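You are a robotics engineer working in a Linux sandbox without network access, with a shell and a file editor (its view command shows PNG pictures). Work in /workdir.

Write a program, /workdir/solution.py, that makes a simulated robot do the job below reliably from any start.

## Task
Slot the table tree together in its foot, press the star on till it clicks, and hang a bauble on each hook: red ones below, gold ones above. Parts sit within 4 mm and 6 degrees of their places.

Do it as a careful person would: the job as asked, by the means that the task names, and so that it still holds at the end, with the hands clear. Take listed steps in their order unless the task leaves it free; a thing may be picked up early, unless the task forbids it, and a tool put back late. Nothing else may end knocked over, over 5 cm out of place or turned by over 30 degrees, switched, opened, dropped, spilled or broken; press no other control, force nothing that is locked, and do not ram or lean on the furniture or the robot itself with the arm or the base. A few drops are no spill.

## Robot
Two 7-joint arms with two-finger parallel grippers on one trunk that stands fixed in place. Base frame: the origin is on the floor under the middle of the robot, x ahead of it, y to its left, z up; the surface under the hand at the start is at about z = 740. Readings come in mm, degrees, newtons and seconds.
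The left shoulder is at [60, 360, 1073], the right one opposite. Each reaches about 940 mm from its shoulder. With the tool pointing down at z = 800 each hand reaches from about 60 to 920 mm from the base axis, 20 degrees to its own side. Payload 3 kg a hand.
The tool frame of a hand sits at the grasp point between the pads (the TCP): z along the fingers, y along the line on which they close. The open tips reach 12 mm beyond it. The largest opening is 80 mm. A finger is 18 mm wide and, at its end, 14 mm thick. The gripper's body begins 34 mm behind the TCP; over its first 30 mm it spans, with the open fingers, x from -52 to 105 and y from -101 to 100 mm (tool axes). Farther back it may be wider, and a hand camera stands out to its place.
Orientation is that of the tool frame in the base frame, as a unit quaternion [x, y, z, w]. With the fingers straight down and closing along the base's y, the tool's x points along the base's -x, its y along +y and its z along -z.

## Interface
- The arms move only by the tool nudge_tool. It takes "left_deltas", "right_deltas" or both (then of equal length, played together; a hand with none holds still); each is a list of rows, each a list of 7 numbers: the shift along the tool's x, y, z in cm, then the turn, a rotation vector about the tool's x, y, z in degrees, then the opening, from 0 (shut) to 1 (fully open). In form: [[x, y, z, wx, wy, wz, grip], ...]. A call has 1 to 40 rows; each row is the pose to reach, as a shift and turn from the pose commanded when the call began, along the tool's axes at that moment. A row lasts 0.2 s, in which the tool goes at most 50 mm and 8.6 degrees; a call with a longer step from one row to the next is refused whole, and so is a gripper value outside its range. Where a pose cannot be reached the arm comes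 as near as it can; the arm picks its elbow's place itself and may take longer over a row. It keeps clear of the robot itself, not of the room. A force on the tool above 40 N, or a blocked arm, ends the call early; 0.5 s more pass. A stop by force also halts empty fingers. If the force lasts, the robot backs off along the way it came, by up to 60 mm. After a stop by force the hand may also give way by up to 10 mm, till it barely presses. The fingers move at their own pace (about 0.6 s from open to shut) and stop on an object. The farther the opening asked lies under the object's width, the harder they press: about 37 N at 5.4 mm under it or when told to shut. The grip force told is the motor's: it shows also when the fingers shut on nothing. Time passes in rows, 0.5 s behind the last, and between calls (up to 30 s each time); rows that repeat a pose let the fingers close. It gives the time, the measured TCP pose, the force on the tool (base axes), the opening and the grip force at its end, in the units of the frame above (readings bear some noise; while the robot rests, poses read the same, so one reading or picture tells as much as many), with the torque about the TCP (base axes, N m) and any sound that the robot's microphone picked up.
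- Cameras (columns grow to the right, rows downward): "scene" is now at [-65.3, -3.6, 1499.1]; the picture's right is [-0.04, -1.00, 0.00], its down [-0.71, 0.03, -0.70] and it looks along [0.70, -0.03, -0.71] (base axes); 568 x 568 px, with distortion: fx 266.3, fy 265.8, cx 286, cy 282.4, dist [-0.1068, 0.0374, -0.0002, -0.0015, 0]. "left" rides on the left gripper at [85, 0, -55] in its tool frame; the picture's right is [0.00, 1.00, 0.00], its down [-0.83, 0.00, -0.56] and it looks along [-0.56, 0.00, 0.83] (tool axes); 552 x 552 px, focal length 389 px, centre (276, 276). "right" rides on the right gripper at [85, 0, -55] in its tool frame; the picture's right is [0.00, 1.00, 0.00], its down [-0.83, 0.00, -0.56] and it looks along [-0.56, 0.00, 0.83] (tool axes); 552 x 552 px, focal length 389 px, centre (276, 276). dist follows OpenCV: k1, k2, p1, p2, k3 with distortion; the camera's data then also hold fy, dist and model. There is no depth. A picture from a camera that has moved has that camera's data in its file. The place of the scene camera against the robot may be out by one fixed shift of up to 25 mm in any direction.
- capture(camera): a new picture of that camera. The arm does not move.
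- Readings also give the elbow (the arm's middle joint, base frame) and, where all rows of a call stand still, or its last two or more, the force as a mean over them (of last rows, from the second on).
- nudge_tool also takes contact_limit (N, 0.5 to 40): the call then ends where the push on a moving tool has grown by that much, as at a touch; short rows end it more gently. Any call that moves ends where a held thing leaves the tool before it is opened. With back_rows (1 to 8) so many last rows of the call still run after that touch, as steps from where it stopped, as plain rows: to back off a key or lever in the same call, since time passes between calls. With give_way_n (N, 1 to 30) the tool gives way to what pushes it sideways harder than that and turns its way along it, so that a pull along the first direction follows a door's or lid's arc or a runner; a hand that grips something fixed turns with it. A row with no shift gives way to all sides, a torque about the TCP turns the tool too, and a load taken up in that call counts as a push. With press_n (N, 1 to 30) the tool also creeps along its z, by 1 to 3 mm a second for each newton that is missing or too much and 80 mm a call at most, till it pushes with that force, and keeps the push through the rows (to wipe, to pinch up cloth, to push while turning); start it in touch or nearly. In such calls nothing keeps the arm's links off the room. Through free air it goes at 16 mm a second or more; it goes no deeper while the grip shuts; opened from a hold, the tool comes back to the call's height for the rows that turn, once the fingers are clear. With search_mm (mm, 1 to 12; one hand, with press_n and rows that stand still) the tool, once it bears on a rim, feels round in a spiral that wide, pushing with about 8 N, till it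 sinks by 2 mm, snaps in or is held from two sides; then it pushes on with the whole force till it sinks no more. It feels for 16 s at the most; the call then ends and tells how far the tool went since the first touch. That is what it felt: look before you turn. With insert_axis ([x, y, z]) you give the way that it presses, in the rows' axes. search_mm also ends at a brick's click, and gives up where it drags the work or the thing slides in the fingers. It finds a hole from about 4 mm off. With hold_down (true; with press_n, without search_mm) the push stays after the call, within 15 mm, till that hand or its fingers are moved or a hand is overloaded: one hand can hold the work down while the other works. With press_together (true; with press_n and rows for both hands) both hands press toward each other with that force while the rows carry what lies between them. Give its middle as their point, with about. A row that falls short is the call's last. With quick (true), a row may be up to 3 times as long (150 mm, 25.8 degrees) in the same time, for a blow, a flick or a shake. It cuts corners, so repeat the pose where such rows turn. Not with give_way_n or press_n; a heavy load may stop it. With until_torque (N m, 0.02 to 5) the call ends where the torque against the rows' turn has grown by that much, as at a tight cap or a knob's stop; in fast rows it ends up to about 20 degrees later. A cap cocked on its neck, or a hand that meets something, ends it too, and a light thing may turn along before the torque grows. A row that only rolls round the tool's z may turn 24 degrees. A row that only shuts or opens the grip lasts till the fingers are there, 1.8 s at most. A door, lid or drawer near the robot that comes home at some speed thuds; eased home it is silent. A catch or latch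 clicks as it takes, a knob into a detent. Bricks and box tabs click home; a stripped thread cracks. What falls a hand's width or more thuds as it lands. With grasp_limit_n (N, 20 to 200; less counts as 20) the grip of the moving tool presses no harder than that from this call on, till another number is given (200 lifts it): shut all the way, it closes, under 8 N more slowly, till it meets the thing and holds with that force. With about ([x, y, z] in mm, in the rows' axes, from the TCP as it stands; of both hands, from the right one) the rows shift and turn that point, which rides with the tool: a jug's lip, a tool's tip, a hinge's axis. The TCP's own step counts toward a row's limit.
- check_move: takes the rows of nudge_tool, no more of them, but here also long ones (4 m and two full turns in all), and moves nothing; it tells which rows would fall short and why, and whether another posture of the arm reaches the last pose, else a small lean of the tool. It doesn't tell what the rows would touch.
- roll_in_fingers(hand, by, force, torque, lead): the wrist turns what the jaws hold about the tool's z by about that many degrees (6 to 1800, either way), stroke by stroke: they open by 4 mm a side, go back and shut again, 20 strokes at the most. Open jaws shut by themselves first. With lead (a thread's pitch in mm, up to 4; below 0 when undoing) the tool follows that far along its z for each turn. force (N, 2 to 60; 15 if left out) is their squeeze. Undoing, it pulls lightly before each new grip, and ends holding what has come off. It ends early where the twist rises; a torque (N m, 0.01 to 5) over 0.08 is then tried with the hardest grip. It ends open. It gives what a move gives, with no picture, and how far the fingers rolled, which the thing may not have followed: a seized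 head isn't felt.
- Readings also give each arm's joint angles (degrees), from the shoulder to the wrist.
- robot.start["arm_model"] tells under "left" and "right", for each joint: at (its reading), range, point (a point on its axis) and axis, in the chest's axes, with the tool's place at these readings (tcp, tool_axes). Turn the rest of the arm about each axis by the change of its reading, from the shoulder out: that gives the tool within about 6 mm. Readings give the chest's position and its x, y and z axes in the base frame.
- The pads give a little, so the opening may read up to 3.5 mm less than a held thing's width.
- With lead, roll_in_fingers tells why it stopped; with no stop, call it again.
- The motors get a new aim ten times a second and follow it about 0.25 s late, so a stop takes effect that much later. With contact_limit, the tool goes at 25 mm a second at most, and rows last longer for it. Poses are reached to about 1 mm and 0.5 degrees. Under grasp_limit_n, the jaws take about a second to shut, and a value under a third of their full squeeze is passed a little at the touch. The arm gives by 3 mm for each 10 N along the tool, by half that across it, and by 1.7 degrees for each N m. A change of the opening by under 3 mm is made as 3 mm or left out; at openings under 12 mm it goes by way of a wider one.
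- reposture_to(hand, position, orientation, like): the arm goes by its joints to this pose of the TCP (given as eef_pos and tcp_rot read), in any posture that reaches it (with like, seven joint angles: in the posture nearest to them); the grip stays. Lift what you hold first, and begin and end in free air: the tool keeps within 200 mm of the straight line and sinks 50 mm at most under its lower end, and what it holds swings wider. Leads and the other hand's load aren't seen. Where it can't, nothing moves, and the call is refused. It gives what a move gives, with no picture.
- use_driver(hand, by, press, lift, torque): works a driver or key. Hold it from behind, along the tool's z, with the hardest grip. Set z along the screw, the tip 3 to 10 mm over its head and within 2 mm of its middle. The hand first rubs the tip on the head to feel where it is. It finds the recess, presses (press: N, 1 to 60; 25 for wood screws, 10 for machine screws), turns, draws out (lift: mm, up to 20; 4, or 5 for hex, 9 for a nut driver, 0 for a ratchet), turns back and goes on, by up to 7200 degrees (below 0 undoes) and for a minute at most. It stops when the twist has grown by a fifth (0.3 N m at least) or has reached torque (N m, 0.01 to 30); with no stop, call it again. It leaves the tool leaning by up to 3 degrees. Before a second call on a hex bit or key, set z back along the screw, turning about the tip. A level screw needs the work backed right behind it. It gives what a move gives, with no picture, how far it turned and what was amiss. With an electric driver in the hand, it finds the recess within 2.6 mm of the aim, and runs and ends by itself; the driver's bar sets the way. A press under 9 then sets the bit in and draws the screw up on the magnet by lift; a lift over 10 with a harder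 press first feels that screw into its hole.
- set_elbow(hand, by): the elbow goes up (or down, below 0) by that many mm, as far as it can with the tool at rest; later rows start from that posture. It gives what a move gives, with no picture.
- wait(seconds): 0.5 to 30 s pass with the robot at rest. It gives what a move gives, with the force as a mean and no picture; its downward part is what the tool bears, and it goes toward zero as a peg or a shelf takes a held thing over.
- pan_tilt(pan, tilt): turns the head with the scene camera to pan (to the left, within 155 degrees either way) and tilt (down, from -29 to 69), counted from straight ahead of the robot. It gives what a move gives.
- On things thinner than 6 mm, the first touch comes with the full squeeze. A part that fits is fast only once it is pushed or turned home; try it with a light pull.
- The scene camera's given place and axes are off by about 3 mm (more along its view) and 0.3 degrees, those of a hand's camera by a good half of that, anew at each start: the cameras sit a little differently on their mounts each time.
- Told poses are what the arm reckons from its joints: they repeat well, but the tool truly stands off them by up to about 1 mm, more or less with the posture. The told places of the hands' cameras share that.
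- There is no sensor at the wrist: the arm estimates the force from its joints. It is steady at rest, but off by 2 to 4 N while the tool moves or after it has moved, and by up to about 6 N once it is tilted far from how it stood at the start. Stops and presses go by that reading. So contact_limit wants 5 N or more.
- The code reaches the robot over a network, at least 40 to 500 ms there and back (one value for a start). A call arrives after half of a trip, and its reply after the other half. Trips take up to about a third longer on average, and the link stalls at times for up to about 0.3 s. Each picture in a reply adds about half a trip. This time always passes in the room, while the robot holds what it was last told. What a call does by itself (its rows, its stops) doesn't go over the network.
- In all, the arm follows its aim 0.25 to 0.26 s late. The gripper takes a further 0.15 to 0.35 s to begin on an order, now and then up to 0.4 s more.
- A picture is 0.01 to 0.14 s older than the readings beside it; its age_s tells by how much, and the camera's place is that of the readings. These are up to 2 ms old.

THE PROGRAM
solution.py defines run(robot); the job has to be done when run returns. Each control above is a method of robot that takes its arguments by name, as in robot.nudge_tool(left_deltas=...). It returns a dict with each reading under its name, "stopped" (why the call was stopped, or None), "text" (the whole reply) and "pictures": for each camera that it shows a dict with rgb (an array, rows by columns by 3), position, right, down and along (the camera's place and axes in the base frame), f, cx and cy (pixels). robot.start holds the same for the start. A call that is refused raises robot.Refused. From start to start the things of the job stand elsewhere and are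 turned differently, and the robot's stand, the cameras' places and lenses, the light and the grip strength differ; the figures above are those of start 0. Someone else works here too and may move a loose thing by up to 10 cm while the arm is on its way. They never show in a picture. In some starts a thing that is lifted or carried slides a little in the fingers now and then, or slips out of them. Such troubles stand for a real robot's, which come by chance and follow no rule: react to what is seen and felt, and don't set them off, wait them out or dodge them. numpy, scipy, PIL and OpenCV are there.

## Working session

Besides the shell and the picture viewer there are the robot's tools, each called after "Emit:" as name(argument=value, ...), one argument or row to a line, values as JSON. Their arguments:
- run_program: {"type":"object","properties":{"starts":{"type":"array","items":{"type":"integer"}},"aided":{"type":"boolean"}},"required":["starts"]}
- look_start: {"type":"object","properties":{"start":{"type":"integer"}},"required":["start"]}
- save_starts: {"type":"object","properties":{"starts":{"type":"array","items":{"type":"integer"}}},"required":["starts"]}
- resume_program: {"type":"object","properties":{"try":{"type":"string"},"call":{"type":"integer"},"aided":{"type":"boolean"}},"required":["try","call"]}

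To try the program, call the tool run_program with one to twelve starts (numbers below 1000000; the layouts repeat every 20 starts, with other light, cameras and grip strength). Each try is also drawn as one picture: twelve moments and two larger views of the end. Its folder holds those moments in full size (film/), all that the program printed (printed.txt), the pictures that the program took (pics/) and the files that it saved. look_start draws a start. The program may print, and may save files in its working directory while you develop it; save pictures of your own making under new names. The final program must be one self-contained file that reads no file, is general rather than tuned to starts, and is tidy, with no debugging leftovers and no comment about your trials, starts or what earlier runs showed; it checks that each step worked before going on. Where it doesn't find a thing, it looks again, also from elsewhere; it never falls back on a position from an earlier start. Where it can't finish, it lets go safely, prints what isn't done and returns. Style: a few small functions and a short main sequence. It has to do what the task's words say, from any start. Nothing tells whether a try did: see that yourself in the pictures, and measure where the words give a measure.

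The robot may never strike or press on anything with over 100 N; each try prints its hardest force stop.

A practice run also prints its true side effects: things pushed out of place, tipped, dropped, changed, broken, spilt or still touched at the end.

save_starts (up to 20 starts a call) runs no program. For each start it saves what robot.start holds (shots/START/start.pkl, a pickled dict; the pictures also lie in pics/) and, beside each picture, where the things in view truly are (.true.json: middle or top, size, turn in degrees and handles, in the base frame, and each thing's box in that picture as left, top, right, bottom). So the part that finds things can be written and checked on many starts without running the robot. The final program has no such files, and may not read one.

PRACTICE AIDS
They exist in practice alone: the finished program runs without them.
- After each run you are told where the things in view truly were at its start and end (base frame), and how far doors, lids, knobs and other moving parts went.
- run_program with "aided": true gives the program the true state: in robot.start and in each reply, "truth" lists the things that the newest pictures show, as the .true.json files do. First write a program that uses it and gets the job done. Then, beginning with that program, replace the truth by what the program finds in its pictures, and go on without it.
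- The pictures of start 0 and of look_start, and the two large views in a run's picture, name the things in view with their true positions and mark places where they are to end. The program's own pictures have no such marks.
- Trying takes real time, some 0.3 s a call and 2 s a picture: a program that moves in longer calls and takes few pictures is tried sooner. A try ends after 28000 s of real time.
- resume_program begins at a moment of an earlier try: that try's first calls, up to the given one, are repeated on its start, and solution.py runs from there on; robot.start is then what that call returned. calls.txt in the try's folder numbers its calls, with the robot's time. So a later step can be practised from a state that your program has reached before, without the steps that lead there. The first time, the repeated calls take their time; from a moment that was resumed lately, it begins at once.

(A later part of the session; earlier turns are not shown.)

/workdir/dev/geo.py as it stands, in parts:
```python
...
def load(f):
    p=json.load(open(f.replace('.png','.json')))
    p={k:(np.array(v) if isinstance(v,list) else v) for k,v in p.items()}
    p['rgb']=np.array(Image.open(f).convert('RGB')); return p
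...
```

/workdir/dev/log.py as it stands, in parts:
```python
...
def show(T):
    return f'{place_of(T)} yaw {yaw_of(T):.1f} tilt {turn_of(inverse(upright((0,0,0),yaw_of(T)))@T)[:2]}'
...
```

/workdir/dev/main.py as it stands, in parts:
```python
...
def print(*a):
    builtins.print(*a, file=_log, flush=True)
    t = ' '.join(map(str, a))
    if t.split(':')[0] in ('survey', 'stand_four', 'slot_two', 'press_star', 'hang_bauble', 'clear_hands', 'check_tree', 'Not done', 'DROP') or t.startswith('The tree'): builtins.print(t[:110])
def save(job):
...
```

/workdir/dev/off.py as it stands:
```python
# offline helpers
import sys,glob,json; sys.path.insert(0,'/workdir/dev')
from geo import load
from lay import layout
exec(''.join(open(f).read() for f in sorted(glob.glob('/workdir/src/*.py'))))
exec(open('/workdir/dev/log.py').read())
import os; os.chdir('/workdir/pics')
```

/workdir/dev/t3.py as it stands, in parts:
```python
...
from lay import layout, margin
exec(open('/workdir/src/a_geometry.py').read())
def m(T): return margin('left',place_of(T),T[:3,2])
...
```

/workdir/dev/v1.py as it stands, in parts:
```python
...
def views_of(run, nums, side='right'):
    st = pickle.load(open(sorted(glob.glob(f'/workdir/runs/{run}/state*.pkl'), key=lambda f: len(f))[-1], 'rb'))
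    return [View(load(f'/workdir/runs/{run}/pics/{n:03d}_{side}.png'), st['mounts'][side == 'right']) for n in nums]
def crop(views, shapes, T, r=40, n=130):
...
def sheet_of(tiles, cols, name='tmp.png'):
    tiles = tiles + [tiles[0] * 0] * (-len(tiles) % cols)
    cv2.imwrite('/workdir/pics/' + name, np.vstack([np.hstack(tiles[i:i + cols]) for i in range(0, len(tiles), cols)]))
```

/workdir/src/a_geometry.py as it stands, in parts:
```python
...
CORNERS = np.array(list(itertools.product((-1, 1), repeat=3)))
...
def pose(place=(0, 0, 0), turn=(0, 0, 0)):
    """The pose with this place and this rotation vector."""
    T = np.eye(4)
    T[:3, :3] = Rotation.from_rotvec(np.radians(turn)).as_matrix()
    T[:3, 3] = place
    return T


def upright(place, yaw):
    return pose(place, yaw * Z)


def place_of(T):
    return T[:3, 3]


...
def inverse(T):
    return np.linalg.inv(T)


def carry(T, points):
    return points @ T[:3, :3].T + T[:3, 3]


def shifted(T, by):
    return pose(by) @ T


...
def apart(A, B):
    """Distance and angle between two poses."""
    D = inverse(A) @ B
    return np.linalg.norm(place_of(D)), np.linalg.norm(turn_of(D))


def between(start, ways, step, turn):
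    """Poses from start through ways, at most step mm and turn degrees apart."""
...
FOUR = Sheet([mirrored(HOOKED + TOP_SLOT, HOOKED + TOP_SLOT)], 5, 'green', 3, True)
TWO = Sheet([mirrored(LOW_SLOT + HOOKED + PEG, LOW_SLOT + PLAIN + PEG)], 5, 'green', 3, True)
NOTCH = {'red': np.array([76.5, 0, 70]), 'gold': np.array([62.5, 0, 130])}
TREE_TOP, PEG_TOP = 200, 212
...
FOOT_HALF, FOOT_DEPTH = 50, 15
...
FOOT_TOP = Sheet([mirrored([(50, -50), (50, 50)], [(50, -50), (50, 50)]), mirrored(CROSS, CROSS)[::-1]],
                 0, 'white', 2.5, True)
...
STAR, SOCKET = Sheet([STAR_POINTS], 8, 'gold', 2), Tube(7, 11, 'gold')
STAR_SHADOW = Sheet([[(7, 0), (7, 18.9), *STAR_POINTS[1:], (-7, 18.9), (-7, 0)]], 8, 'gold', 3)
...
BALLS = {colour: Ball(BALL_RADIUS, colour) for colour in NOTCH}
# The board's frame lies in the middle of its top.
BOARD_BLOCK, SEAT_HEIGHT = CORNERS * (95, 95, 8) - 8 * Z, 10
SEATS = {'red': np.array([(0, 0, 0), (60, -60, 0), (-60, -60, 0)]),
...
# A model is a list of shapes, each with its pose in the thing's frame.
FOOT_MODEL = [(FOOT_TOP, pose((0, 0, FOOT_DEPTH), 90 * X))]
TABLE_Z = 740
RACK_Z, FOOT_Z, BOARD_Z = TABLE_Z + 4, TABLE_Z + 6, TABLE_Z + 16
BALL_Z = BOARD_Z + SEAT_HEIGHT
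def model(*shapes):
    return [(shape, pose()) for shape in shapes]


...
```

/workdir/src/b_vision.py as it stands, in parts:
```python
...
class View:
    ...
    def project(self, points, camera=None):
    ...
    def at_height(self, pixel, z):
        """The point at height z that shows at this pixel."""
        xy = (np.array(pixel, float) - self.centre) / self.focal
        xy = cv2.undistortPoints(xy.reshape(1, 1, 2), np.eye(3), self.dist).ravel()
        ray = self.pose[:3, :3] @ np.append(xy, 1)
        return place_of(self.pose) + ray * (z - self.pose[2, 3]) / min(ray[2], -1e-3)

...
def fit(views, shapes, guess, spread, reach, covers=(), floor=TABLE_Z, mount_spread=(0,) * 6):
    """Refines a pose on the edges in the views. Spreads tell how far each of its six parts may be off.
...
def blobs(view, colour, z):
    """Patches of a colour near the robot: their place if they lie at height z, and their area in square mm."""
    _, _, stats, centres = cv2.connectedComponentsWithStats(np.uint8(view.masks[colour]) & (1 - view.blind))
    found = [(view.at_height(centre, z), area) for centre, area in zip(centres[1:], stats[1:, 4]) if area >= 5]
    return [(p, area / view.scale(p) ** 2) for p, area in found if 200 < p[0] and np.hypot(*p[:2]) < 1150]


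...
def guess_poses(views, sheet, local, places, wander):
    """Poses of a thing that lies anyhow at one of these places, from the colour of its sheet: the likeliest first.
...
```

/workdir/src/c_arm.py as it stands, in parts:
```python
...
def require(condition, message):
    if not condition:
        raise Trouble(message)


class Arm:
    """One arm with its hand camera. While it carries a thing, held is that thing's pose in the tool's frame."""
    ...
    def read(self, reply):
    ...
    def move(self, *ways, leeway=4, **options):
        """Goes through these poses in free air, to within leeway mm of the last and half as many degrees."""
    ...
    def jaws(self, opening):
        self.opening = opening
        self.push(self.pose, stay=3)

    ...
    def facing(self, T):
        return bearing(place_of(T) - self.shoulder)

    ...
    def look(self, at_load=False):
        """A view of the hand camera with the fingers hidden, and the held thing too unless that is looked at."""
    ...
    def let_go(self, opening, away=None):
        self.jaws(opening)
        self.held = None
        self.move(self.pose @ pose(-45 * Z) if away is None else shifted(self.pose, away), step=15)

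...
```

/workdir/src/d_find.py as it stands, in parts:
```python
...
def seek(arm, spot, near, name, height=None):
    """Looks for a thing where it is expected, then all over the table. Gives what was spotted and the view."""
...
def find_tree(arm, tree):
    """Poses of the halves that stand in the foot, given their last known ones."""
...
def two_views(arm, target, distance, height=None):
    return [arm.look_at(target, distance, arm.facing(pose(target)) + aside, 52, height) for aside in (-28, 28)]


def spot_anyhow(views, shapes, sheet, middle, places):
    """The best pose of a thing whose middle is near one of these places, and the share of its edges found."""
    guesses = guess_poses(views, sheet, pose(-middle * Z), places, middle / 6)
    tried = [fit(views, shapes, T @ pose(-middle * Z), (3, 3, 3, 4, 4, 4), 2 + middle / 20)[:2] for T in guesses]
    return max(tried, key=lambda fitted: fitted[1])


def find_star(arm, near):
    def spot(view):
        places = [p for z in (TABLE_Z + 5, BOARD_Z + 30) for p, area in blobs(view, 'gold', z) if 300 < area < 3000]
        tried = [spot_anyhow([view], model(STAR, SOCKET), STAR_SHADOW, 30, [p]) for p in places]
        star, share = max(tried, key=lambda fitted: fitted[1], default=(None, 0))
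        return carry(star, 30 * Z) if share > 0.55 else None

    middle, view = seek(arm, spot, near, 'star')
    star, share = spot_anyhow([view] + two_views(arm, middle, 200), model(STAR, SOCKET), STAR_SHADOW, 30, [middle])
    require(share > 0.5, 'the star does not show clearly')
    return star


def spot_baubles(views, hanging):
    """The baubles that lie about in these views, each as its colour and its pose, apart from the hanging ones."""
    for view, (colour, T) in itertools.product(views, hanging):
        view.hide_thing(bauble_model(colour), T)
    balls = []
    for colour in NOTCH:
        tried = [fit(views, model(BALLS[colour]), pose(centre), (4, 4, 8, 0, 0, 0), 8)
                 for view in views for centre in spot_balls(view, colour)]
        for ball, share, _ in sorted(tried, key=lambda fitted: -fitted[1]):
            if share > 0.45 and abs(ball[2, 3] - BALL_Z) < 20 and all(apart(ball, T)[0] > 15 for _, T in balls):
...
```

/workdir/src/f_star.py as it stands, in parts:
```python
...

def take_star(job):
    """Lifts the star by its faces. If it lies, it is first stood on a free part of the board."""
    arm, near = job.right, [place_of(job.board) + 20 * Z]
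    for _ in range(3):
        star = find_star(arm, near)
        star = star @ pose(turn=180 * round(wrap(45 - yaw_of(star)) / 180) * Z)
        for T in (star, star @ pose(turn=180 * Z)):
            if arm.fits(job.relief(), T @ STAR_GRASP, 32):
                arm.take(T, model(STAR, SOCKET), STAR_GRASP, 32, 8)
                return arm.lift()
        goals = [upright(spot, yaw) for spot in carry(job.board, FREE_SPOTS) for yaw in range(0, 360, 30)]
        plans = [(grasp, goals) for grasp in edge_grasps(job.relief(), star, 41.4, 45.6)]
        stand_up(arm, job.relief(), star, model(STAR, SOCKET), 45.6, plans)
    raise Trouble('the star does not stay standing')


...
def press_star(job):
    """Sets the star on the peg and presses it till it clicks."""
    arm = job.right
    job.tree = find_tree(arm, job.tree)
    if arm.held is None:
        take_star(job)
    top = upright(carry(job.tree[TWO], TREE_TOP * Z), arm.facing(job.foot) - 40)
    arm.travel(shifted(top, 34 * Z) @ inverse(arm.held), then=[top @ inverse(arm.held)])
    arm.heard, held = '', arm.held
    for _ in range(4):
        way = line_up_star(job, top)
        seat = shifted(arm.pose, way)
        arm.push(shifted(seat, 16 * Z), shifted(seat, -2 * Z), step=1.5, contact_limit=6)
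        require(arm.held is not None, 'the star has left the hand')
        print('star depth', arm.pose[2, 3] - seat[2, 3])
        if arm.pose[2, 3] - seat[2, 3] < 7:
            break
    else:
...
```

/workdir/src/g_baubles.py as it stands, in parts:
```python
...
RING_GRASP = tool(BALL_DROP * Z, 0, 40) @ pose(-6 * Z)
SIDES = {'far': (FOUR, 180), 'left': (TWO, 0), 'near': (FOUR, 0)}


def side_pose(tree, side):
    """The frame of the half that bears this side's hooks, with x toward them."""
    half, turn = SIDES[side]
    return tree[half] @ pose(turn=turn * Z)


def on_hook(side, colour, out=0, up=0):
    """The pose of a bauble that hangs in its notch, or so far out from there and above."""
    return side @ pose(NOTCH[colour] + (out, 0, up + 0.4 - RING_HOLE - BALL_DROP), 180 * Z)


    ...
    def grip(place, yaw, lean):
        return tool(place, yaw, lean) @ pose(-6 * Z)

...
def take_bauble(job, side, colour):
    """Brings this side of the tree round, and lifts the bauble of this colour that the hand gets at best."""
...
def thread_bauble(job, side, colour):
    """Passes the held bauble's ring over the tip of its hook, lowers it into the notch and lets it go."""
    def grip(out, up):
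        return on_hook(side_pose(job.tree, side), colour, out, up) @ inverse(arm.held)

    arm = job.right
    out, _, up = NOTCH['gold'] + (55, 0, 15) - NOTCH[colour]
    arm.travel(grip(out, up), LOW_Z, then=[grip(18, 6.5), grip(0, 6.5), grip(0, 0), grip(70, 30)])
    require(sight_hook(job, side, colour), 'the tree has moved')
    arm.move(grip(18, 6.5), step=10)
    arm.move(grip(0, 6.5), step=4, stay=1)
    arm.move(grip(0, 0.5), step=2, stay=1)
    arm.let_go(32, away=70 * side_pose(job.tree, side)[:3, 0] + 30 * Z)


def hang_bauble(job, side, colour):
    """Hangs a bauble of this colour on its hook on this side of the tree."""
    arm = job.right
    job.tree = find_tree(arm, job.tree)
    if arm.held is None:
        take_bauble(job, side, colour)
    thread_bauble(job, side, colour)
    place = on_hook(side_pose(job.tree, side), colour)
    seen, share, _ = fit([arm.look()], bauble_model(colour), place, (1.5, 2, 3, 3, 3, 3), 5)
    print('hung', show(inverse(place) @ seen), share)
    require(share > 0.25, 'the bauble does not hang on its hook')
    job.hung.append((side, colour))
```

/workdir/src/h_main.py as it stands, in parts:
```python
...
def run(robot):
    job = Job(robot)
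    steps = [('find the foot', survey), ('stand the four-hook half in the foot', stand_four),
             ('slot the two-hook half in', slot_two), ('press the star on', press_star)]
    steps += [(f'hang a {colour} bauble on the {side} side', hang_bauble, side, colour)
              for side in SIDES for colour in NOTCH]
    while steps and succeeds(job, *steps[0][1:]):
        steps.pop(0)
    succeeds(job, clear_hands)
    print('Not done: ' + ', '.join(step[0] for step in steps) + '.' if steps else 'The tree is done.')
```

View /workdir/runs/038_start38/film.png

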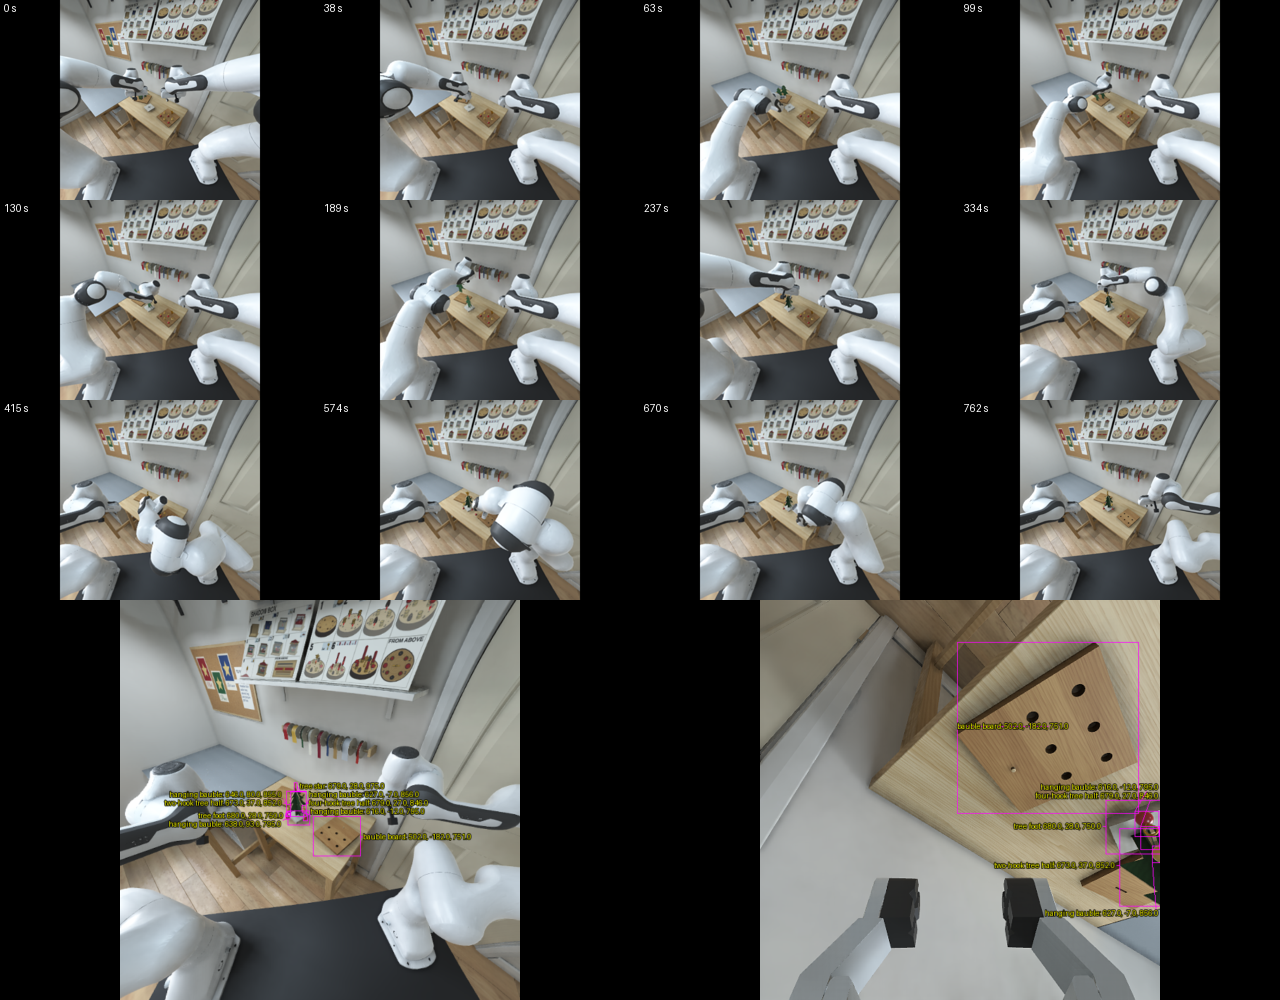

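```bash
cd /workdir && for s in 30 33; do echo "--- $s"; grep -n "==\|find_star\|spot_anyhow\|^inhand\|^hung\|^way\|star depth\|hang_bauble:\|spot_baubles" runs/038_start$s/log.txt | cut -c1-190; done
```

```text
--- 30
1:== survey () call 0 t 0.0
21:  spot_baubles r[450. -23. 767.]y-143t1 r[355. -96. 767.]y38t1 r[ 440. -107.  767.]y36t1 g[487. -70. 767.]y39t2 g[ 392. -143.  768.]y-142t1 g[403. -59. 767.]y38t1
33:== stand_four () call 40 t 55.6
67:== slot_two () call 72 t 117.7
113:== press_star () call 121 t 205.3
121:  spot_anyhow 0.47 [ 387.7 -154.2  782.1] yaw -82.1 tilt [-141.5   13. ]
122:  spot_anyhow 0.34 [401.7 -73.8 787.5] yaw 176.0 tilt [144.7   0.2]
123:  spot_anyhow 0.55 [ 469.2 -157.7  765.8] yaw 82.6 tilt [109.4 -32.4]
124:  spot_anyhow 0.38 [526.8 -48.3 744.2] yaw 120.0 tilt [-68.1  24.8]
125:  spot_anyhow 0.29 [923.8 155.8 754.6] yaw -92.1 tilt [-99.9 -14.5]
126:  spot_anyhow 0.50 [ 404.4 -130.9  759.7] yaw -3.2 tilt [ 29.3 -38.3]
127:  spot_anyhow 0.37 [393.6 -79.2 795.3] yaw 81.2 tilt [148.3  -9.4]
128:  spot_anyhow 0.70 [ 473.7 -156.2  761.7] yaw -138.1 tilt [-0.5 -1. ]
129:  spot_anyhow 0.40 [499.5 -69.1 758.7] yaw -19.1 tilt [ 25.3 -43. ]
134:  spot_anyhow 0.50 [ 475.4 -155.8  759.4] yaw -141.9 tilt [ 1.4 -0.7]
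153:way [ -2.1  -0.1 -28.6] -0.8684959574273577
162:way [ -0.8   0.3 -20.7] -1.032492480195878
164:star depth 3.104286464325014
170:== hang_bauble ('far', 'red') call 160 t 274.2
180:  spot_baubles r[355. -96. 767.]y37t0 r[450. -23. 767.]y-143t1 r[ 439. -107.  767.]y-142t1 g[403. -59. 767.]y39t1 g[487. -70. 767.]y38t1 g[ 392. -144.  767.]y39t1
200:  spot_baubles r[ 440. -107.  767.]y38t1 r[356. -96. 767.]y37t0 r[451. -22. 767.]y-142t0 g[ 392. -144.  767.]y-143t0 g[488. -70. 767.]y38t1 g[404. -59. 767.]y-142t1
212:inhand [0.4 0.2 0. ] yaw 0.0 tilt [-0.7 -1.4]
222:hung [ 0.5  0.5 -0.8] yaw 0.1 tilt [ 0.8 -0.2] 0.6634615384615384
223:== hang_bauble ('far', 'gold') call 210 t 358.8
233:  spot_baubles r[451. -23. 767.]y-143t1 r[ 440. -107.  767.]y-143t1 g[ 392. -144.  767.]y36t1 g[488. -70. 767.]y-142t2 g[403. -59. 767.]y-140t1
238:  spot_baubles r[ 440. -107.  767.]y-142t0 r[451. -23. 767.]y38t1 g[ 392. -144.  767.]y-143t0 g[403. -59. 767.]y-142t0 g[488. -70. 767.]y-141t1
250:inhand [ 0.2  0.4 -0.4] yaw -0.0 tilt [ 1.7 -1.3]
260:hung [ 0.1 -1.1 -0.1] yaw 0.5 tilt [-2.4  1.5] 0.7596153846153846
261:== hang_bauble ('left', 'red') call 244 t 410.3
271:  spot_baubles r[451. -23. 767.]y37t1 r[ 440. -107.  767.]y38t0 g[403. -59. 767.]y-140t1 g[487. -70. 767.]y38t1
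291:  spot_baubles r[ 440. -107.  767.]y38t0 r[451. -23. 767.]y38t1 g[403. -59. 767.]y-143t0 g[487. -70. 767.]y-142t1
303:inhand [-0.3 -0.  -0.1] yaw -0.0 tilt [ 2.1 -1.9]
313:hung [ 0.8 -1.2 -0.2] yaw 0.4 tilt [-3.3 -0.3] 0.6538461538461539
314:== hang_bauble ('left', 'gold') call 294 t 488.0
324:  spot_baubles r[451. -23. 767.]y-143t1 g[487. -70. 767.]y-142t1 g[403. -59. 767.]y-141t1
329:  spot_baubles r[451. -22. 767.]y38t1 g[488. -70. 767.]y38t1 g[403. -59. 767.]y37t1
341:inhand [0.1 0.2 0. ] yaw -0.0 tilt [ 0.1 -0.9]
351:hung [ 0.8 -0.4 -0.4] yaw 0.1 tilt [0.7 0.9] 0.6826923076923077
352:== hang_bauble ('near', 'red') call 328 t 538.0
362:  spot_baubles r[451. -23. 767.]y37t1 g[487. -71. 767.]y38t1
382:  spot_baubles r[451. -23. 767.]y38t0 g[488. -71. 767.]y37t1
394:inhand [ 0.2  0.4 -0. ] yaw 0.0 tilt [-1.1 -0.5]
404:hung [ 1.1 -0.9 -2.1] yaw 0.0 tilt [-1.3 -1.3] 0.8365384615384616
405:== hang_bauble ('near', 'gold') call 378 t 615.0
415:  spot_baubles g[487. -70. 767.]y37t1
420:  spot_baubles g[487. -71. 767.]y-142t1
432:inhand [ 0.5  0.8 -0.1] yaw 0.0 tilt [-0.1 -0.1]
442:hung [-0.1 -1.8 -0.7] yaw 0.1 tilt [-4.6  1.1] 0.7788461538461539
443:== clear_hands () call 412 t 663.9
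--- 33
1:== survey () call 0 t 0.0
21:  spot_baubles r[ 514. -128.  768.]y67t0 r[485. -48. 767.]y63t1 r[ 433. -156.  767.]y-116t1 g[539. -74. 768.]y63t0 g[ 459. -102.  768.]y59t1 g[ 488. -182.  768.]y59t2
33:== stand_four () call 40 t 46.0
65:== slot_two () call 72 t 99.5
109:== press_star () call 121 t 176.4
117:  spot_anyhow 0.36 [ 476.8 -191.4  779.5] yaw 68.8 tilt [135.  -17.8]
118:  spot_anyhow 0.40 [ 441.1 -109.   799.8] yaw -102.8 tilt [-147.4    6. ]
119:  spot_anyhow 0.50 [ 566.5 -153.5  757.6] yaw -74.2 tilt [-85.9  23.7]
120:  spot_anyhow 0.44 [575.9 -50.6 745.3] yaw -36.2 tilt [ 48.4 -45.5]
121:  spot_anyhow 0.39 [ 464.  -179.1  812.9] yaw -174.6 tilt [-160.7    5.3]
122:  spot_anyhow 0.36 [465.8 -85.6 755.9] yaw -130.0 tilt [-4.4 48.4]
123:  spot_anyhow 0.64 [ 544.3 -162.   787. ] yaw 101.9 tilt [ 94.7 -29.8]
124:  spot_anyhow 0.40 [551.8 -72.3 752. ] yaw -151.5 tilt [ 2.3 30.4]
129:  spot_anyhow 0.66 [ 568.1 -154.4  757.2] yaw -113.9 tilt [ 0.9 -0.4]
148:way [ -2.    0.7 -31. ] 0.23107966384239786
157:way [  1.2  -0.1 -19.1] -0.2330355837067646
159:star depth 1.796732503474459
165:== hang_bauble ('far', 'red') call 160 t 233.7
175:  spot_baubles r[486. -48. 768.]y-115t1 r[ 434. -157.  768.]y-116t1 r[ 514. -129.  768.]y66t1 g[ 460. -102.  768.]y61t1 g[540. -74. 768.]y64t2 g[ 488. -183.  768.]y-119t3
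195:  spot_baubles r[ 514. -128.  768.]y-116t2 r[ 434. -157.  768.]y66t1 r[486. -48. 767.]y-111t1 g[ 460. -102.  767.]y-115t0 g[540. -74. 768.]y-117t2 g[ 488. -183.  768.]y-113t2
207:inhand [-0.  -0.7  0. ] yaw 0.0 tilt [-0.1 -0.3]
217:hung [ 0.3  0.7 -0.5] yaw 0.0 tilt [0.5 1.3] 0.7980769230769231
218:== hang_bauble ('far', 'gold') call 210 t 307.0
228:  spot_baubles r[ 515. -128.  767.]y66t2 r[486. -48. 767.]y65t1 g[541. -74. 767.]y66t1 g[ 461. -102.  767.]y-114t2 g[ 489. -182.  767.]y59t3
233:  spot_baubles r[ 515. -128.  767.]y65t1 g[ 460. -102.  767.]y65t1 g[540. -74. 767.]y65t2 g[ 488. -183.  768.]y64t2
245:inhand [ 0.4  0.  -0.5] yaw -0.0 tilt [ 0.9 -0.2]
255:hung [ 0.5  0.2 -1.3] yaw 0.1 tilt [0.4 1.5] 0.7211538461538461
256:== hang_bauble ('left', 'red') call 244 t 349.6
266:  spot_baubles r[ 515. -128.  768.]y-113t1 r[486. -48. 767.]y-115t1 g[540. -74. 767.]y65t1 g[ 460. -102.  767.]y-119t1
286:  spot_baubles r[ 514. -128.  767.]y66t1 r[486. -48. 767.]y-115t2 g[540. -74. 767.]y66t1 g[ 460. -102.  767.]y63t1
298:inhand [ 0.1 -0.4 -0.3] yaw -0.0 tilt [ 0.8 -0.3]
308:hung [-0.4 -0.6 -1. ] yaw 0.0 tilt [-1.8  2. ] 0.7307692307692307
309:== hang_bauble ('left', 'gold') call 294 t 417.5
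319:  spot_baubles r[486. -48. 767.]y65t1 g[540. -74. 768.]y65t1 g[ 460. -102.  767.]y-114t1
324:  spot_baubles r[486. -48. 767.]y65t1 g[541. -74. 767.]y-116t1 g[ 460. -102.  767.]y65t1
336:inhand [ 0.3 -0.1 -0.4] yaw -0.0 tilt [ 0.8 -0. ]
346:hung [ 0.4  0.2 -0.6] yaw -0.3 tilt [0.8 0.7] 0.7596153846153846
347:== hang_bauble ('near', 'red') call 328 t 459.3
357:  spot_baubles r[486. -48. 767.]y-115t0 g[540. -74. 768.]y64t1
377:  spot_baubles r[486. -48. 768.]y67t1 g[540. -74. 768.]y64t3
389:inhand [ 0.  -0.2 -0.6] yaw -0.0 tilt [ 0.9 -0.4]
399:hung [ 0.5 -2.2 -1.4] yaw -0.3 tilt [-3.7  0.1] 0.7211538461538461
400:== hang_bauble ('near', 'gold') call 378 t 526.3
410:  spot_baubles g[541. -73. 767.]y64t1
415:  spot_baubles g[540. -74. 767.]y65t2
427:inhand [-0.1 -0.2  0.7] yaw -0.0 tilt [ 0.6 -1.3]
437:hung [ 0.9 -2.9 -1.1] yaw 0.1 tilt [-3.8  1. ] 0.7788461538461539
438:== clear_hands () call 412 t 566.8
```

```bash
cd /workdir && grep -n "def find_star" -A28 src_bak1/d_find.py; sed -n 157,180p runs/038_start30/log.txt | cut -c1-200; ls runs/038_start30/pics | head -80 | tr '\n' ' '
```

```text
94:def find_star(arm, near):
95-    star, view = seek(arm, spot_star, near, 'star')
96-    views = [view, arm.look_at(carry(star, 30 * Z), 190, wrap(yaw_of(star) + 110, 180) + 10, 50)]
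97-    star, share, _ = fit(views, model(STAR), star, (4, 4, 0, 2, 2, 6), 4)
98-    require(share > 0.5, 'the star does not show clearly')
99-    return star
100-
101-
102-def spot_baubles(view):
103-    """The baubles in this view that stand on their board, each as its colour and its pose."""
104-    found = []
105-    for colour in NOTCH:
106-        for centre in spot_balls(view, colour):
107-            ball, share, _ = fit([view], model(BALLS[colour]), pose(centre), (4, 4, 1, 0, 0, 0), 5)
108-            if share > 0.4:
109-                rings = [fit([view], bauble_model(colour)[1:], ball @ pose(turn=yaw * Z), (0, 0, 0, 0, 0, 12), 3)
110-                         for yaw in range(-90, 90, 20)]
111-                bauble, share, _ = max(rings, key=lambda ring: ring[1])
112-                if share > 0.4:
113-                    found.append((colour, bauble))
114-    return found
115-
116-
117-def find_baubles(arm, colour, near, hanging):
118-    """The baubles in a view that shows one of this colour, apart from those that hang at the given poses."""
119-    def spot(view):
120-        for T in hanging:
121-            view.hide_thing(bauble_model(colour), T)
122-        found = spot_baubles(view)
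  fit16 line_up_star gold n=1 share=0.61 [728.  -25.7 964.9] yaw -13.2 tilt [-0.1 -1.1]
  fit17 sight_peg green n=1 share=0.99 [727.1 -24.4 746.5] yaw -120.3 tilt [ 0.  -0.1]
  fit18 sight_peg gold n=1 share=1.00 [729.2 -24.6 964.1] yaw -13.2 tilt [-0.1 -0.1]
  fit19 sight_peg green n=1 share=0.93 [727.3 -23.8 745.6] yaw 149.3 tilt [ 0.2 -0. ]
  fit20 sight_peg gold n=1 share=0.64 [728.9 -25.7 965.5] yaw -13.2 tilt [-0.1 -1.1]
way [ -0.8   0.3 -20.7] -1.032492480195878
  #154 t=261.2 r 17 {'contact_limit': 6} p=[725.2, -23.8, 986.9] F=[0.1, -1.4, 0.2] w=8.1 q=[-110, -46, 127, 89, 29, 47, 27] stopped in row 17 (right hand): the force on the tool changed by as much as
star depth 3.104286464325014
  #155 t=263.8 r 9 {'press_n': 15, 'insert_axis': [0.3448884870825829, -0.00020401448502845726, 0.9386436436987022]} p=[725.4, -23.5, 985.6] F=[0.3, -1.7, 15.4] w=8.1 q=[-110, -46, 127, 89, 29, 46, 27
  #156 t=266.4 r 9 {'press_n': 2, 'insert_axis': [0.3448884870825829, -0.00020401448502845726, 0.9386436436987022]} p=[724.0, -23.7, 985.8] F=[0.9, -2.1, 3.2] w=8.1 q=[-110, -46, 127, 89, 30, 47, 27] 
  #157 t=268.9 r 4  p=[723.7, -23.6, 985.9] F=[0.8, -1.8, -2.5] w=31.9 q=[-110, -46, 127, 89, 29, 47, 27] 
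  #158 t=270.3 r 3  p=[709.7, -20.1, 1026.0] F=[1.2, -0.5, -0.9] w=31.9 q=[-106, -42, 123, 90, 27, 50, 28] 
  #160 t=274.2 l 14  p=[369.4, 309.8, 1049.2] F=[0.7, -2.5, 0.1] w=79.8 q=[36, -54, -26, 166, -28, 58, 32] 
== hang_bauble ('far', 'red') call 160 t 274.2
  #162 t=277.9 r 13  p=[600.1, -147.3, 1019.8] F=[-0.4, 1.2, 0.5] w=80.1 q=[-109, -4, 128, 128, 27, 35, -57] 
  #163 capture {'camera': 'right'}
  #165 t=281.6 r 11  p=[548.9, -13.1, 1020.1] F=[-0.7, -0.8, -0.6] w=80.1 q=[-95, -9, 131, 124, -12, 35, 51] 
  #166 capture {'camera': 'right'}
  fit_halves 0.89 four [727.1 -24.5 746.4] yaw -120.4 tilt [ 0.  -0.2] two [727.5 -24.7 745.7] yaw 149.7 tilt [ 0.2 -0. ]
  #168 t=285.5 r 11  p=[331.6, -118.3, 958.7] F=[0.7, -0.8, -0.4] w=80.1 q=[-99, 30, 137, 161, -33, 44, 60] 
  #169 capture {'camera': 'right'}
  #171 t=289.7 r 13  p=[388.1, -202.5, 959.1] F=[0.2, -0.3, 1.4] w=80.1 q=[-96, 46, 116, 158, -50, 54, -1] 
  #172 capture {'camera': 'right'}
  spot_baubles r[355. -96. 767.]y37t0 r[450. -23. 767.]y-143t1 r[ 439. -107.  767.]y-142t1 g[403. -59. 767.]y39t1 g[487. -70. 767.]y38t1 g[ 392. -144.  767.]y39t1
000_left.json 000_left.png 000_right.json 000_right.png 000_scene.json 000_scene.png 006_scene.json 006_scene.png 009_right.json 009_right.png 013_right.json 013_right.png 017_right.json 017_right.png 020_right.json 020_right.png 024_right.json 024_right.png 027_right.json 027_right.png 031_right.json 031_right.png 037_left.json 037_left.png 041_left.json 041_left.png 044_left.json 044_left.png 048_left.json 048_left.png 051_left.json 051_left.png 055_left.json 055_left.png 058_left.json 058_left.png 063_left.json 063_left.png 076_right.json 076_right.png 080_left.json 080_left.png 092_left.json 092_left.png 095_left.json 095_left.png 099_left.json 099_left.png 102_left.json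 102_left.png 106_left.json 106_left.png 110_left.json 110_left.png 122_right.json 122_right.png 125_left.json 125_left.png 150_right.json 150_right.png 153_right.json 153_right.png 156_right.json 156_right.png 160_right.json 160_right.png 163_right.json 163_right.png 166_right.json 166_right.png 176_right.json 176_right.png 179_left.json 179_left.png 181_right.json 181_right.png 182_left.json 182_left.png 194_right.json 194_right.png 
```

```bash
cd /workdir && sed -n 113,137p runs/038_start30/log.txt | cut -c1-120 | grep -v "spot_any"; cat > dev/v2.py <<'E'
exec(open('/workdir/dev/v1.py').read())
import os
tiles=[]
for run,T in (('038_start30',pose((475.4,-155.8,757),(0,0,38))),):
    fs=sorted(f for f in os.listdir(f'/workdir/runs/{run}/pics') if f.endswith('right.png'))
    print(fs)
E
python dev/v2.py
```

```text
== press_star () call 121 t 205.3
  #123 t=208.6 r 11  p=[600.9, -147.2, 1019.5] F=[-0.5, -0.4, 0.4] w=80.1 q=[19, 3, 0, 128, 22, 34, -54] 
  #124 capture {'camera': 'right'}
  #126 t=212.3 r 11  p=[547.9, -13.4, 1019.7] F=[1.2, -0.8, 0.4] w=80.1 q=[31, 6, 6, 124, -24, 36, 58] 
  #127 capture {'camera': 'right'}
  fit_halves 0.91 four [727.3 -24.1 746.3] yaw -120.3 tilt [ 0.  -0.1] two [727.  -24.4 746.3] yaw 149.3 tilt [ 0.2 -0. 
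  #129 t=216.0 r 10  p=[344.1, -172.3, 1009.7] F=[-0.6, 0.0, 0.6] w=80.1 q=[36, -34, -2, 161, -2, 52, 1] 
  #130 capture {'camera': 'right'}
  #132 t=222.5 r 13  p=[439.6, -155.1, 899.6] F=[-0.1, -0.8, -0.3] w=80.1 q=[26, -2, 3, 152, -5, 27, 34] 
  #133 capture {'camera': 'right'}
  #135 t=228.2 r 21  p=[453.9, -183.9, 899.6] F=[-0.2, -1.1, 1.2] w=80.1 q=[36, -3, -12, 152, 3, 27, -33] 
  #136 capture {'camera': 'right'}
  #138 t=234.1 r 18  p=[455.8, -159.6, 852.1] F=[-0.1, 0.2, -0.4] w=31.6 q=[23, 9, -7, 152, -65, 0, 64] 
  #139 capture {'camera': 'right'}
  fit10 take gold n=1 share=0.44 [ 475.1 -155.3  759.3] yaw 38.1 tilt [-1.4  0.7]
['000_right.png', '009_right.png', '013_right.png', '017_right.png', '020_right.png', '024_right.png', '027_right.png', '031_right.png', '076_right.png', '122_right.png', '150_right.png', '153_right.png', '156_right.png', '160_right.png', '163_right.png', '166_right.png', '176_right.png', '181_right.png', '194_right.png', '197_right.png', '200_right.png', '203_right.png', '208_right.png', '218_right.png', '221_right.png', '224_right.png', '227_right.png', '231_right.png', '238_right.png', '245_right.png', '248_right.png', '251_right.png', '255_right.png', '258_right.png', '261_right.png', '264_right.png', '267_right.png', '275_right.png', '281_right.png', '285_right.png', '288_right.png', '291_right.png', '294_right.png', '298_right.png', '308_right.png', '311_right.png', '314_right.png', '318_right.png', '321_right.png', '328_right.png', '335_right.png', '338_right.png', '341_right.png', '344_right.png', '347_right.png', '350_right.png', '354_right.png', '357_right.png', '364_right.png', '370_right.png', '374_right.png', '377_right.png', '380_right.png', '383_right.png', '387_right.png', '397_right.png', '400_right.png', '403_right.png',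 '406_right.png', '409_right.png', '417_right.png', '423_right.png', '426_right.png', '429_right.png', '432_right.png', '435_right.png', '439_right.png', '442_right.png', '445_right.png', '452_right.png', '458_right.png']
```

```bash
cd /workdir && cat > dev/v2.py <<'E'
exec(open('/workdir/dev/v1.py').read())
vs=views_of('038_start30',[156,160,163,166])
T=upright((475.4,-155.8,759.4),38)
sheet_of([crop(vs,model(STAR,SOCKET),T@pose(25*Z)@pose(-25*Z),r=70,n=300)],1)
for z in (757,759.4):
  for sub in ([0],[1],[2],[1,2],[0,1,2]):
    for sh in (model(STAR),model(STAR,SOCKET)):
      r=fit([vs[i] for i in sub],sh,upright((476,-155,z),38),(3,3,3,4,4,4),3.5)
      builtins_print=__import__('builtins').print
      builtins_print(z,sub,len(sh),show(r[0]),round(r[1],2))
E
python dev/v2.py
```

```text
757 [0] 1 [ 476.  -154.5  757. ] yaw 36.9 tilt [0.2 0.7] 0.79
757 [0] 2 [ 476.9 -155.3  757.3] yaw 38.3 tilt [-1.9 -1. ] 0.83
757 [1] 1 [ 475.7 -154.1  756.6] yaw 37.3 tilt [0.4 0.8] 0.79
757 [1] 2 [ 476.4 -154.3  756.8] yaw 37.8 tilt [-0.6 -0.1] 0.73
757 [2] 1 [ 476.2 -154.9  757.5] yaw 38.1 tilt [-1.6  1.2] 0.64
757 [2] 2 [ 475.2 -153.7  757.1] yaw 35.8 tilt [ 1.1 -0.1] 0.79
757 [1, 2] 1 [ 475.4 -154.2  757. ] yaw 36.9 tilt [0.3 1. ] 0.7
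757 [1, 2] 2 [ 475.  -154.   757.2] yaw 36.7 tilt [0.7 1.3] 0.65
757 [0, 1, 2] 1 [ 476.1 -154.2  756.7] yaw 37.9 tilt [-0.1  0.1] 0.71
757 [0, 1, 2] 2 [ 476.  -154.7  757.2] yaw 37.9 tilt [-0.6  0.5] 0.64
759.4 [0] 1 [ 475.1 -154.8  758.6] yaw 36.9 tilt [0.1 0.3] 0.79
759.4 [0] 2 [ 475.9 -155.7  759. ] yaw 38.2 tilt [-2.  -1.3] 0.82
759.4 [1] 1 [ 474.8 -154.1  758. ] yaw 37.3 tilt [0.2 0.7] 0.79
759.4 [1] 2 [ 475.2 -154.9  759. ] yaw 38.1 tilt [-1.9 -0.4] 0.7
759.4 [2] 1 [ 475.7 -155.4  758.2] yaw 37.6 tilt [-1.5  1.8] 0.69
759.4 [2] 2 [ 474.7 -154.4  758.6] yaw 35.8 tilt [ 1.1 -0.4] 0.76
759.4 [1, 2] 1 [ 475.3 -154.2  757. ] yaw 36.8 tilt [0.3 1. ] 0.7
759.4 [1, 2] 2 [ 475.  -154.   757.3] yaw 36.7 tilt [0.7 1.3] 0.65
759.4 [0, 1, 2] 1 [ 476.1 -154.2  756.8] yaw 37.9 tilt [-0.2  0.1] 0.72
759.4 [0, 1, 2] 2 [ 476.  -154.7  757.2] yaw 37.8 tilt [-0.6  0.6] 0.64
```

View /workdir/pics/tmp.png

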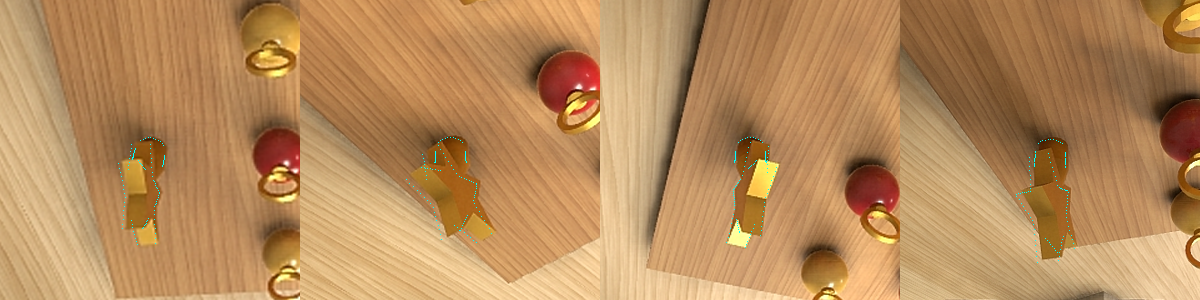

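```bash
cd /workdir && cat > /tmp/e1.py <<'E'
exec(open('/workdir/dev/ed.py').read())
s=open('/workdir/src/d_find.py').read()
a=s.index('def spot_anyhow'); b=s.index('def spot_baubles')
s=s[:a]+'''def spot_anyhow(views, shapes, sheet, middle, places):
    """The best pose of a thing whose middle is near one of these places, and the share of its edges found."""
    poses = [T @ pose(-middle * Z) for T in guess_poses(views, sheet, pose(-middle * Z), places, middle / 6)]
    for kept in (3, 1):
        tried = [fit(views, shapes, T, (3, 3, 3, 4, 4, 4), 2 + middle / 20) for T in poses]
        poses, shares, _ = zip(*sorted(tried, key=lambda fitted: -fitted[1])[:kept])
    return poses[0], shares[0]


def find_star(arm, board):
    """The star's pose: on its peg on the board, or wherever else it has got to."""
    def spot(view):
        spot_baubles([view], [])
        places = [p for p, area in blobs(view, 'gold', BOARD_Z + 10) if 300 < area < 3000]
        tried = [(spot_anyhow([view], STAR_MODEL, STAR_SHADOW, 30, [p])[1], *p) for p in places]
        share, *place = max(tried, default=(0,))
        return np.array(place) if share > 0.5 else None

    seat = board @ pose(STAR_SEAT)
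    star, share, _ = fit(two_views(arm, carry(seat, 30 * Z), 200), STAR_MODEL, seat, (4, 4, 0.5, 1, 1, 6), 5)
    if share < 0.55:
        place, view = seek(arm, spot, [place_of(seat)], 'star')
        places = [view.at_height(view.project(place), z) for z in (TABLE_Z + 5, BOARD_Z + 5, BOARD_Z + 30)]
        star, share = spot_anyhow([view] + two_views(arm, place, 200), STAR_MODEL, STAR_SHADOW, 30, places)
    require(share > 0.45, 'the star does not show clearly')
    return star


'''+s[b:]
open('/workdir/src/d_find.py','w').write(s)
sub('src/a_geometry.py',"BOARD_BLOCK, SEAT_HEIGHT = CORNERS * (95, 95, 8) - 8 * Z, 10","BOARD_BLOCK, SEAT_HEIGHT, STAR_SEAT = CORNERS * (95, 95, 8) - 8 * Z, 10, (0, 60, 1)")
sub('src/a_geometry.py',"FOOT_MODEL = [(FOOT_TOP, pose((0, 0, FOOT_DEPTH), 90 * X))]\n","FOOT_MODEL = [(FOOT_TOP, pose((0, 0, FOOT_DEPTH), 90 * X))]\nSTAR_MODEL = [(STAR, pose()), (SOCKET, pose())]\n")
for f in ('src/f_star.py','src/g_baubles.py'):
    s=open('/workdir/'+f).read().replace('model(STAR, SOCKET)','STAR_MODEL'); open('/workdir/'+f,'w').write(s)
sub('src/f_star.py',"    arm, near = job.right, [place_of(job.board) + 20 * Z]\n","    arm = job.right\n")
sub('src/f_star.py',"find_star(arm, near)","find_star(arm, job.board)")
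E
python /tmp/e1.py; cat dev/ed.py; cat > /tmp/c.py <<'E'
import sys,json,glob,numpy as np
for s in range(20):
    f=glob.glob(f'/workdir/shots/{s}/pics/*scene.true.json')[0]
    d=json.load(open(f)); d=d if isinstance(d,list) else d.get('things',d)
    t={x['name']:x for x in d}
    if s==0: print(t.get('tree star'))
    try:
        b,st=t['bauble board'],t['tree star']
        k=[k for k in b if 'turn' in k][0]; m=[k for k in b if 'middle' in k][0]
        a=np.radians(b[k]); v=np.array(st[m])-b[m]
        print(s, np.round([v[0]*np.cos(a)+v[1]*np.sin(a), -v[0]*np.sin(a)+v[1]*np.cos(a), st[m][2]],1), round((st[k]-b[k])%180,1))
    except Exception as e: print(s,'-',e)
E
python /tmp/c.py
```

```text
def sub(p,a,b):
    p='/workdir/'+p; s=open(p).read(); assert s.count(a)==1,(p,a,s.count(a)); open(p,'w').write(s.replace(a,b))
{'name': 'tree star', 'centre': [559.0, -226.0, 785.0], 'size': [14.0, 46.0, 58.0], 'yaw': 148.0, 'tilt': 0, 'foot_top_z': [756.0, 814.0], 'box': [333, 294, 346, 306]}
0 - list index out of range
1 - list index out of range
2 - list index out of range
3 - list index out of range
4 - list index out of range
5 - list index out of range
6 - list index out of range
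7 - list index out of range
8 - list index out of range
9 - list index out of range
10 - list index out of range
11 - list index out of range
12 - list index out of range
13 - list index out of range
14 - list index out of range
15 - list index out of range
16 - list index out of range
17 - list index out of range
18 - list index out of range
19 - list index out of range
```

```bash
cd /workdir && sed -i "s/if 'turn' in k/if 'yaw' in k/; s/if 'middle' in k/if 'centre' in k/" /tmp/c.py && python /tmp/c.py | tail -20 | tr '\n' ';'
```

```text
0 [1.00e-01 6.02e+01 7.85e+02] 90.0;1 [-5.00e-01  6.07e+01  7.85e+02] 90.0;2 [6.00e-01 5.97e+01 7.85e+02] 90.0;3 [  1.  60. 785.] 90.0;4 [-6.00e-01  6.04e+01  7.85e+02] 90.0;5 [  0.9  59.5 785. ] 90.0;6 [ -0.  60. 785.] 90.0;7 [-2.00e-01  5.99e+01  7.85e+02] 90.0;8 [ -0.8  59.5 785. ] 90.0;9 [2.00e-01 5.90e+01 7.85e+02] 90.0;10 [-2.00e-01  5.98e+01  7.85e+02] 90.0;11 [ -1.1  60.1 785. ] 90.0;12 [3.00e-01 6.01e+01 7.85e+02] 90.0;13 [3.00e-01 6.08e+01 7.85e+02] 90.0;14 [-6.00e-01  6.02e+01  7.85e+02] 90.0;15 [-6.00e-01  6.07e+01  7.85e+02] 90.0;16 [2.00e-01 6.05e+01 7.85e+02] 90.0;17 [-3.00e-01  5.97e+01  7.85e+02] 90.0;18 [-6.00e-01  6.02e+01  7.85e+02] 90.0;19 [ -0.   60.1 785. ] 90.0;
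```

```bash
cd /workdir && cat > /tmp/e2.py <<'E'
exec(open('/workdir/dev/ed.py').read())
sub('src/a_geometry.py',"(0, 60, 1)","(0, 60, 0)")
sub('src/d_find.py','''def find_star(arm, board):
    """The star's pose: on its peg on the board, or wherever else it has got to."""''','''def find_star(arm, seats):
    """The star's pose: in one of these seats, or wherever else it has got to."""''')
sub('src/d_find.py','''    seat = board @ pose(STAR_SEAT)
    star, share, _ = fit(two_views(arm, carry(seat, 30 * Z), 200), STAR_MODEL, seat, (4, 4, 0.5, 1, 1, 6), 5)
    if share < 0.55:
        place, view = seek(arm, spot, [place_of(seat)], 'star')
        places = [view.at_height(view.project(place), z) for z in (TABLE_Z + 5, BOARD_Z + 5, BOARD_Z + 30)]
        star, share = spot_anyhow([view] + two_views(arm, place, 200), STAR_MODEL, STAR_SHADOW, 30, places)
''','''    for seat in seats:
        star, share, _ = fit(two_views(arm, carry(seat, 30 * Z), 200), STAR_MODEL, seat, (4, 4, 1, 1, 1, 6), 5)
        if share > 0.55:
            return star
    place, view = seek(arm, spot, [place_of(seats[0])], 'star')
    places = [view.at_height(view.project(place), z) for z in (TABLE_Z + 5, BOARD_Z + 5, BOARD_Z + 30)]
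    star, share = spot_anyhow([view] + two_views(arm, place, 200), STAR_MODEL, STAR_SHADOW, 30, places)
''')
sub('src/f_star.py','def take_star(job):','def take_star(job, top):')
sub('src/f_star.py','find_star(arm, job.board)','find_star(arm, [job.board @ pose(STAR_SEAT), shifted(top, 3 * Z)])')
sub('src/f_star.py','''    if arm.held is None:
        take_star(job)
    top = upright(carry(job.tree[TWO], TREE_TOP * Z), arm.facing(job.foot) - 40)
''','''    top = upright(carry(job.tree[TWO], TREE_TOP * Z), arm.facing(job.foot) - 40)
    if arm.held is None:
        take_star(job, top)
''')
s=open('/workdir/src/g_baubles.py').read()
a=s.index('    arm.move(grip(0, 6.5), step=4, stay=1)')
s=s[:a]+'''    try:
        arm.move(grip(0, 6.5), step=4, stay=1)
        arm.move(grip(0, 0.5), step=2, stay=1)
    finally:
        arm.let_go(32, away=70 * side_pose(job.tree, side)[:3, 0] + 30 * Z)


def hangs(view, tree, side, colour):
    """Whether this view shows a ball of this colour under its hook on this side."""
    place = on_hook(side_pose(tree, side), colour)
    seen, share, _ = fit([view], model(BALLS[colour]), place, (2, 3, 2, 0, 0, 0), 5, tree.items())
    print('hung', side, colour, show(inverse(place) @ seen), share)
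    return share > 0.3 and apart(seen, place)[0] < 8


def hang_bauble(job, side, colour):
    """Hangs a bauble of this colour on its hook on this side of the tree, unless one hangs there."""
    arm = job.right
    job.tree = find_tree(arm, job.tree)
    if not hangs(arm.look(), job.tree, side, colour):
        if arm.held is None:
            take_bauble(job, side, colour)
        thread_bauble(job, side, colour)
        require(hangs(arm.look(), job.tree, side, colour), 'the bauble does not hang on its hook')
    job.hung.append((side, colour))


def check_baubles(job):
    """Looks whether all baubles still hang, and hangs any again that has come off."""
    views = two_views(job.right, carry(job.tree[FOUR], 80 * Z), 340)
    job.hung = [hook for hook in HOOKS if any(hangs(view, job.tree, *hook) for view in views)]
    for hook in HOOKS:
        if hook not in job.hung:
            hang_bauble(job, *hook)


'''
open('/workdir/src/g_baubles.py','w').write(s)
sub('src/g_baubles.py',"'near': (FOUR, 0)}\n","'near': (FOUR, 0)}\nHOOKS = list(itertools.product(SIDES, NOTCH))\n")
sub('src/h_main.py','''    steps += [(f'hang a {colour} bauble on the {side} side', hang_bauble, side, colour)
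              for side in SIDES for colour in NOTCH]
''','''    steps += [(f'hang a {colour} bauble on the {side} side', hang_bauble, side, colour) for side, colour in HOOKS]
    steps += [('make sure that all baubles hang', check_baubles)]
''')
sub('dev/main.py',"'check_tree'","'check_baubles'")
E
python /tmp/e2.py; cat > dev/sab.py <<'E'
import os
_rng = np.random.default_rng(int.from_bytes(os.urandom(4), 'little'))
SAB = dict(SAB_PLAN(_rng))   # grip number -> (push number, fraction)
_push, _take, _st = Arm.push, Arm.take, {'n': {}, 'k': 0, 'plan': None}
def take(self, thing, shapes, grasp, opening, width, *a, **k):
    _take(self, thing, shapes, grasp, opening, width, *a, **k)
    import sys
    who = sys._getframe(1).f_code.co_name
    _st['n'][who] = _st['n'].get(who, 0) + 1
    _st['k'], _st['plan'] = 0, SAB.get((who, _st['n'][who]))
def push(self, *ways, **kw):
    if self.held is not None and self.opening == 0 and _st['plan'] and self.load is not None and apart(self.pose, ways[-1])[0] > 10:
        _st['k'] += 1
        if _st['k'] == _st['plan'][0]:
            poses = between(self.pose, ways, 10, 8); frac = _st['plan'][1]; _st['plan'] = None
            cut = poses[:max(1, int(len(poses) * frac))]
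            _push(self, *cut[::-1][::3][::-1], step=kw.get('step', 40))
            print(f'DROP: {self.robot.step} call {self.robot.n} from {place_of(self.pose @ self.held)}')
            self.jaws(self.width + 14); self.jaws(0)
            return 'the held thing left the tool'
    return _push(self, *ways, **kw)
Arm.push, Arm.take = push, take
E
cat > dev/plan1.py <<'E'
def SAB_PLAN(r):
    yield ('take_star', 1), (r.choice([1, 1, 2]), r.uniform(0.1, 1))
    for n in r.choice(6, 2, replace=False): yield ('take_bauble', n + 1), (r.choice([1, 1, 2]), r.uniform(0.1, 1))
E
python build.py dev/log.py dev/main.py dev/plan1.py dev/sab.py
```

```text
(no output)
```

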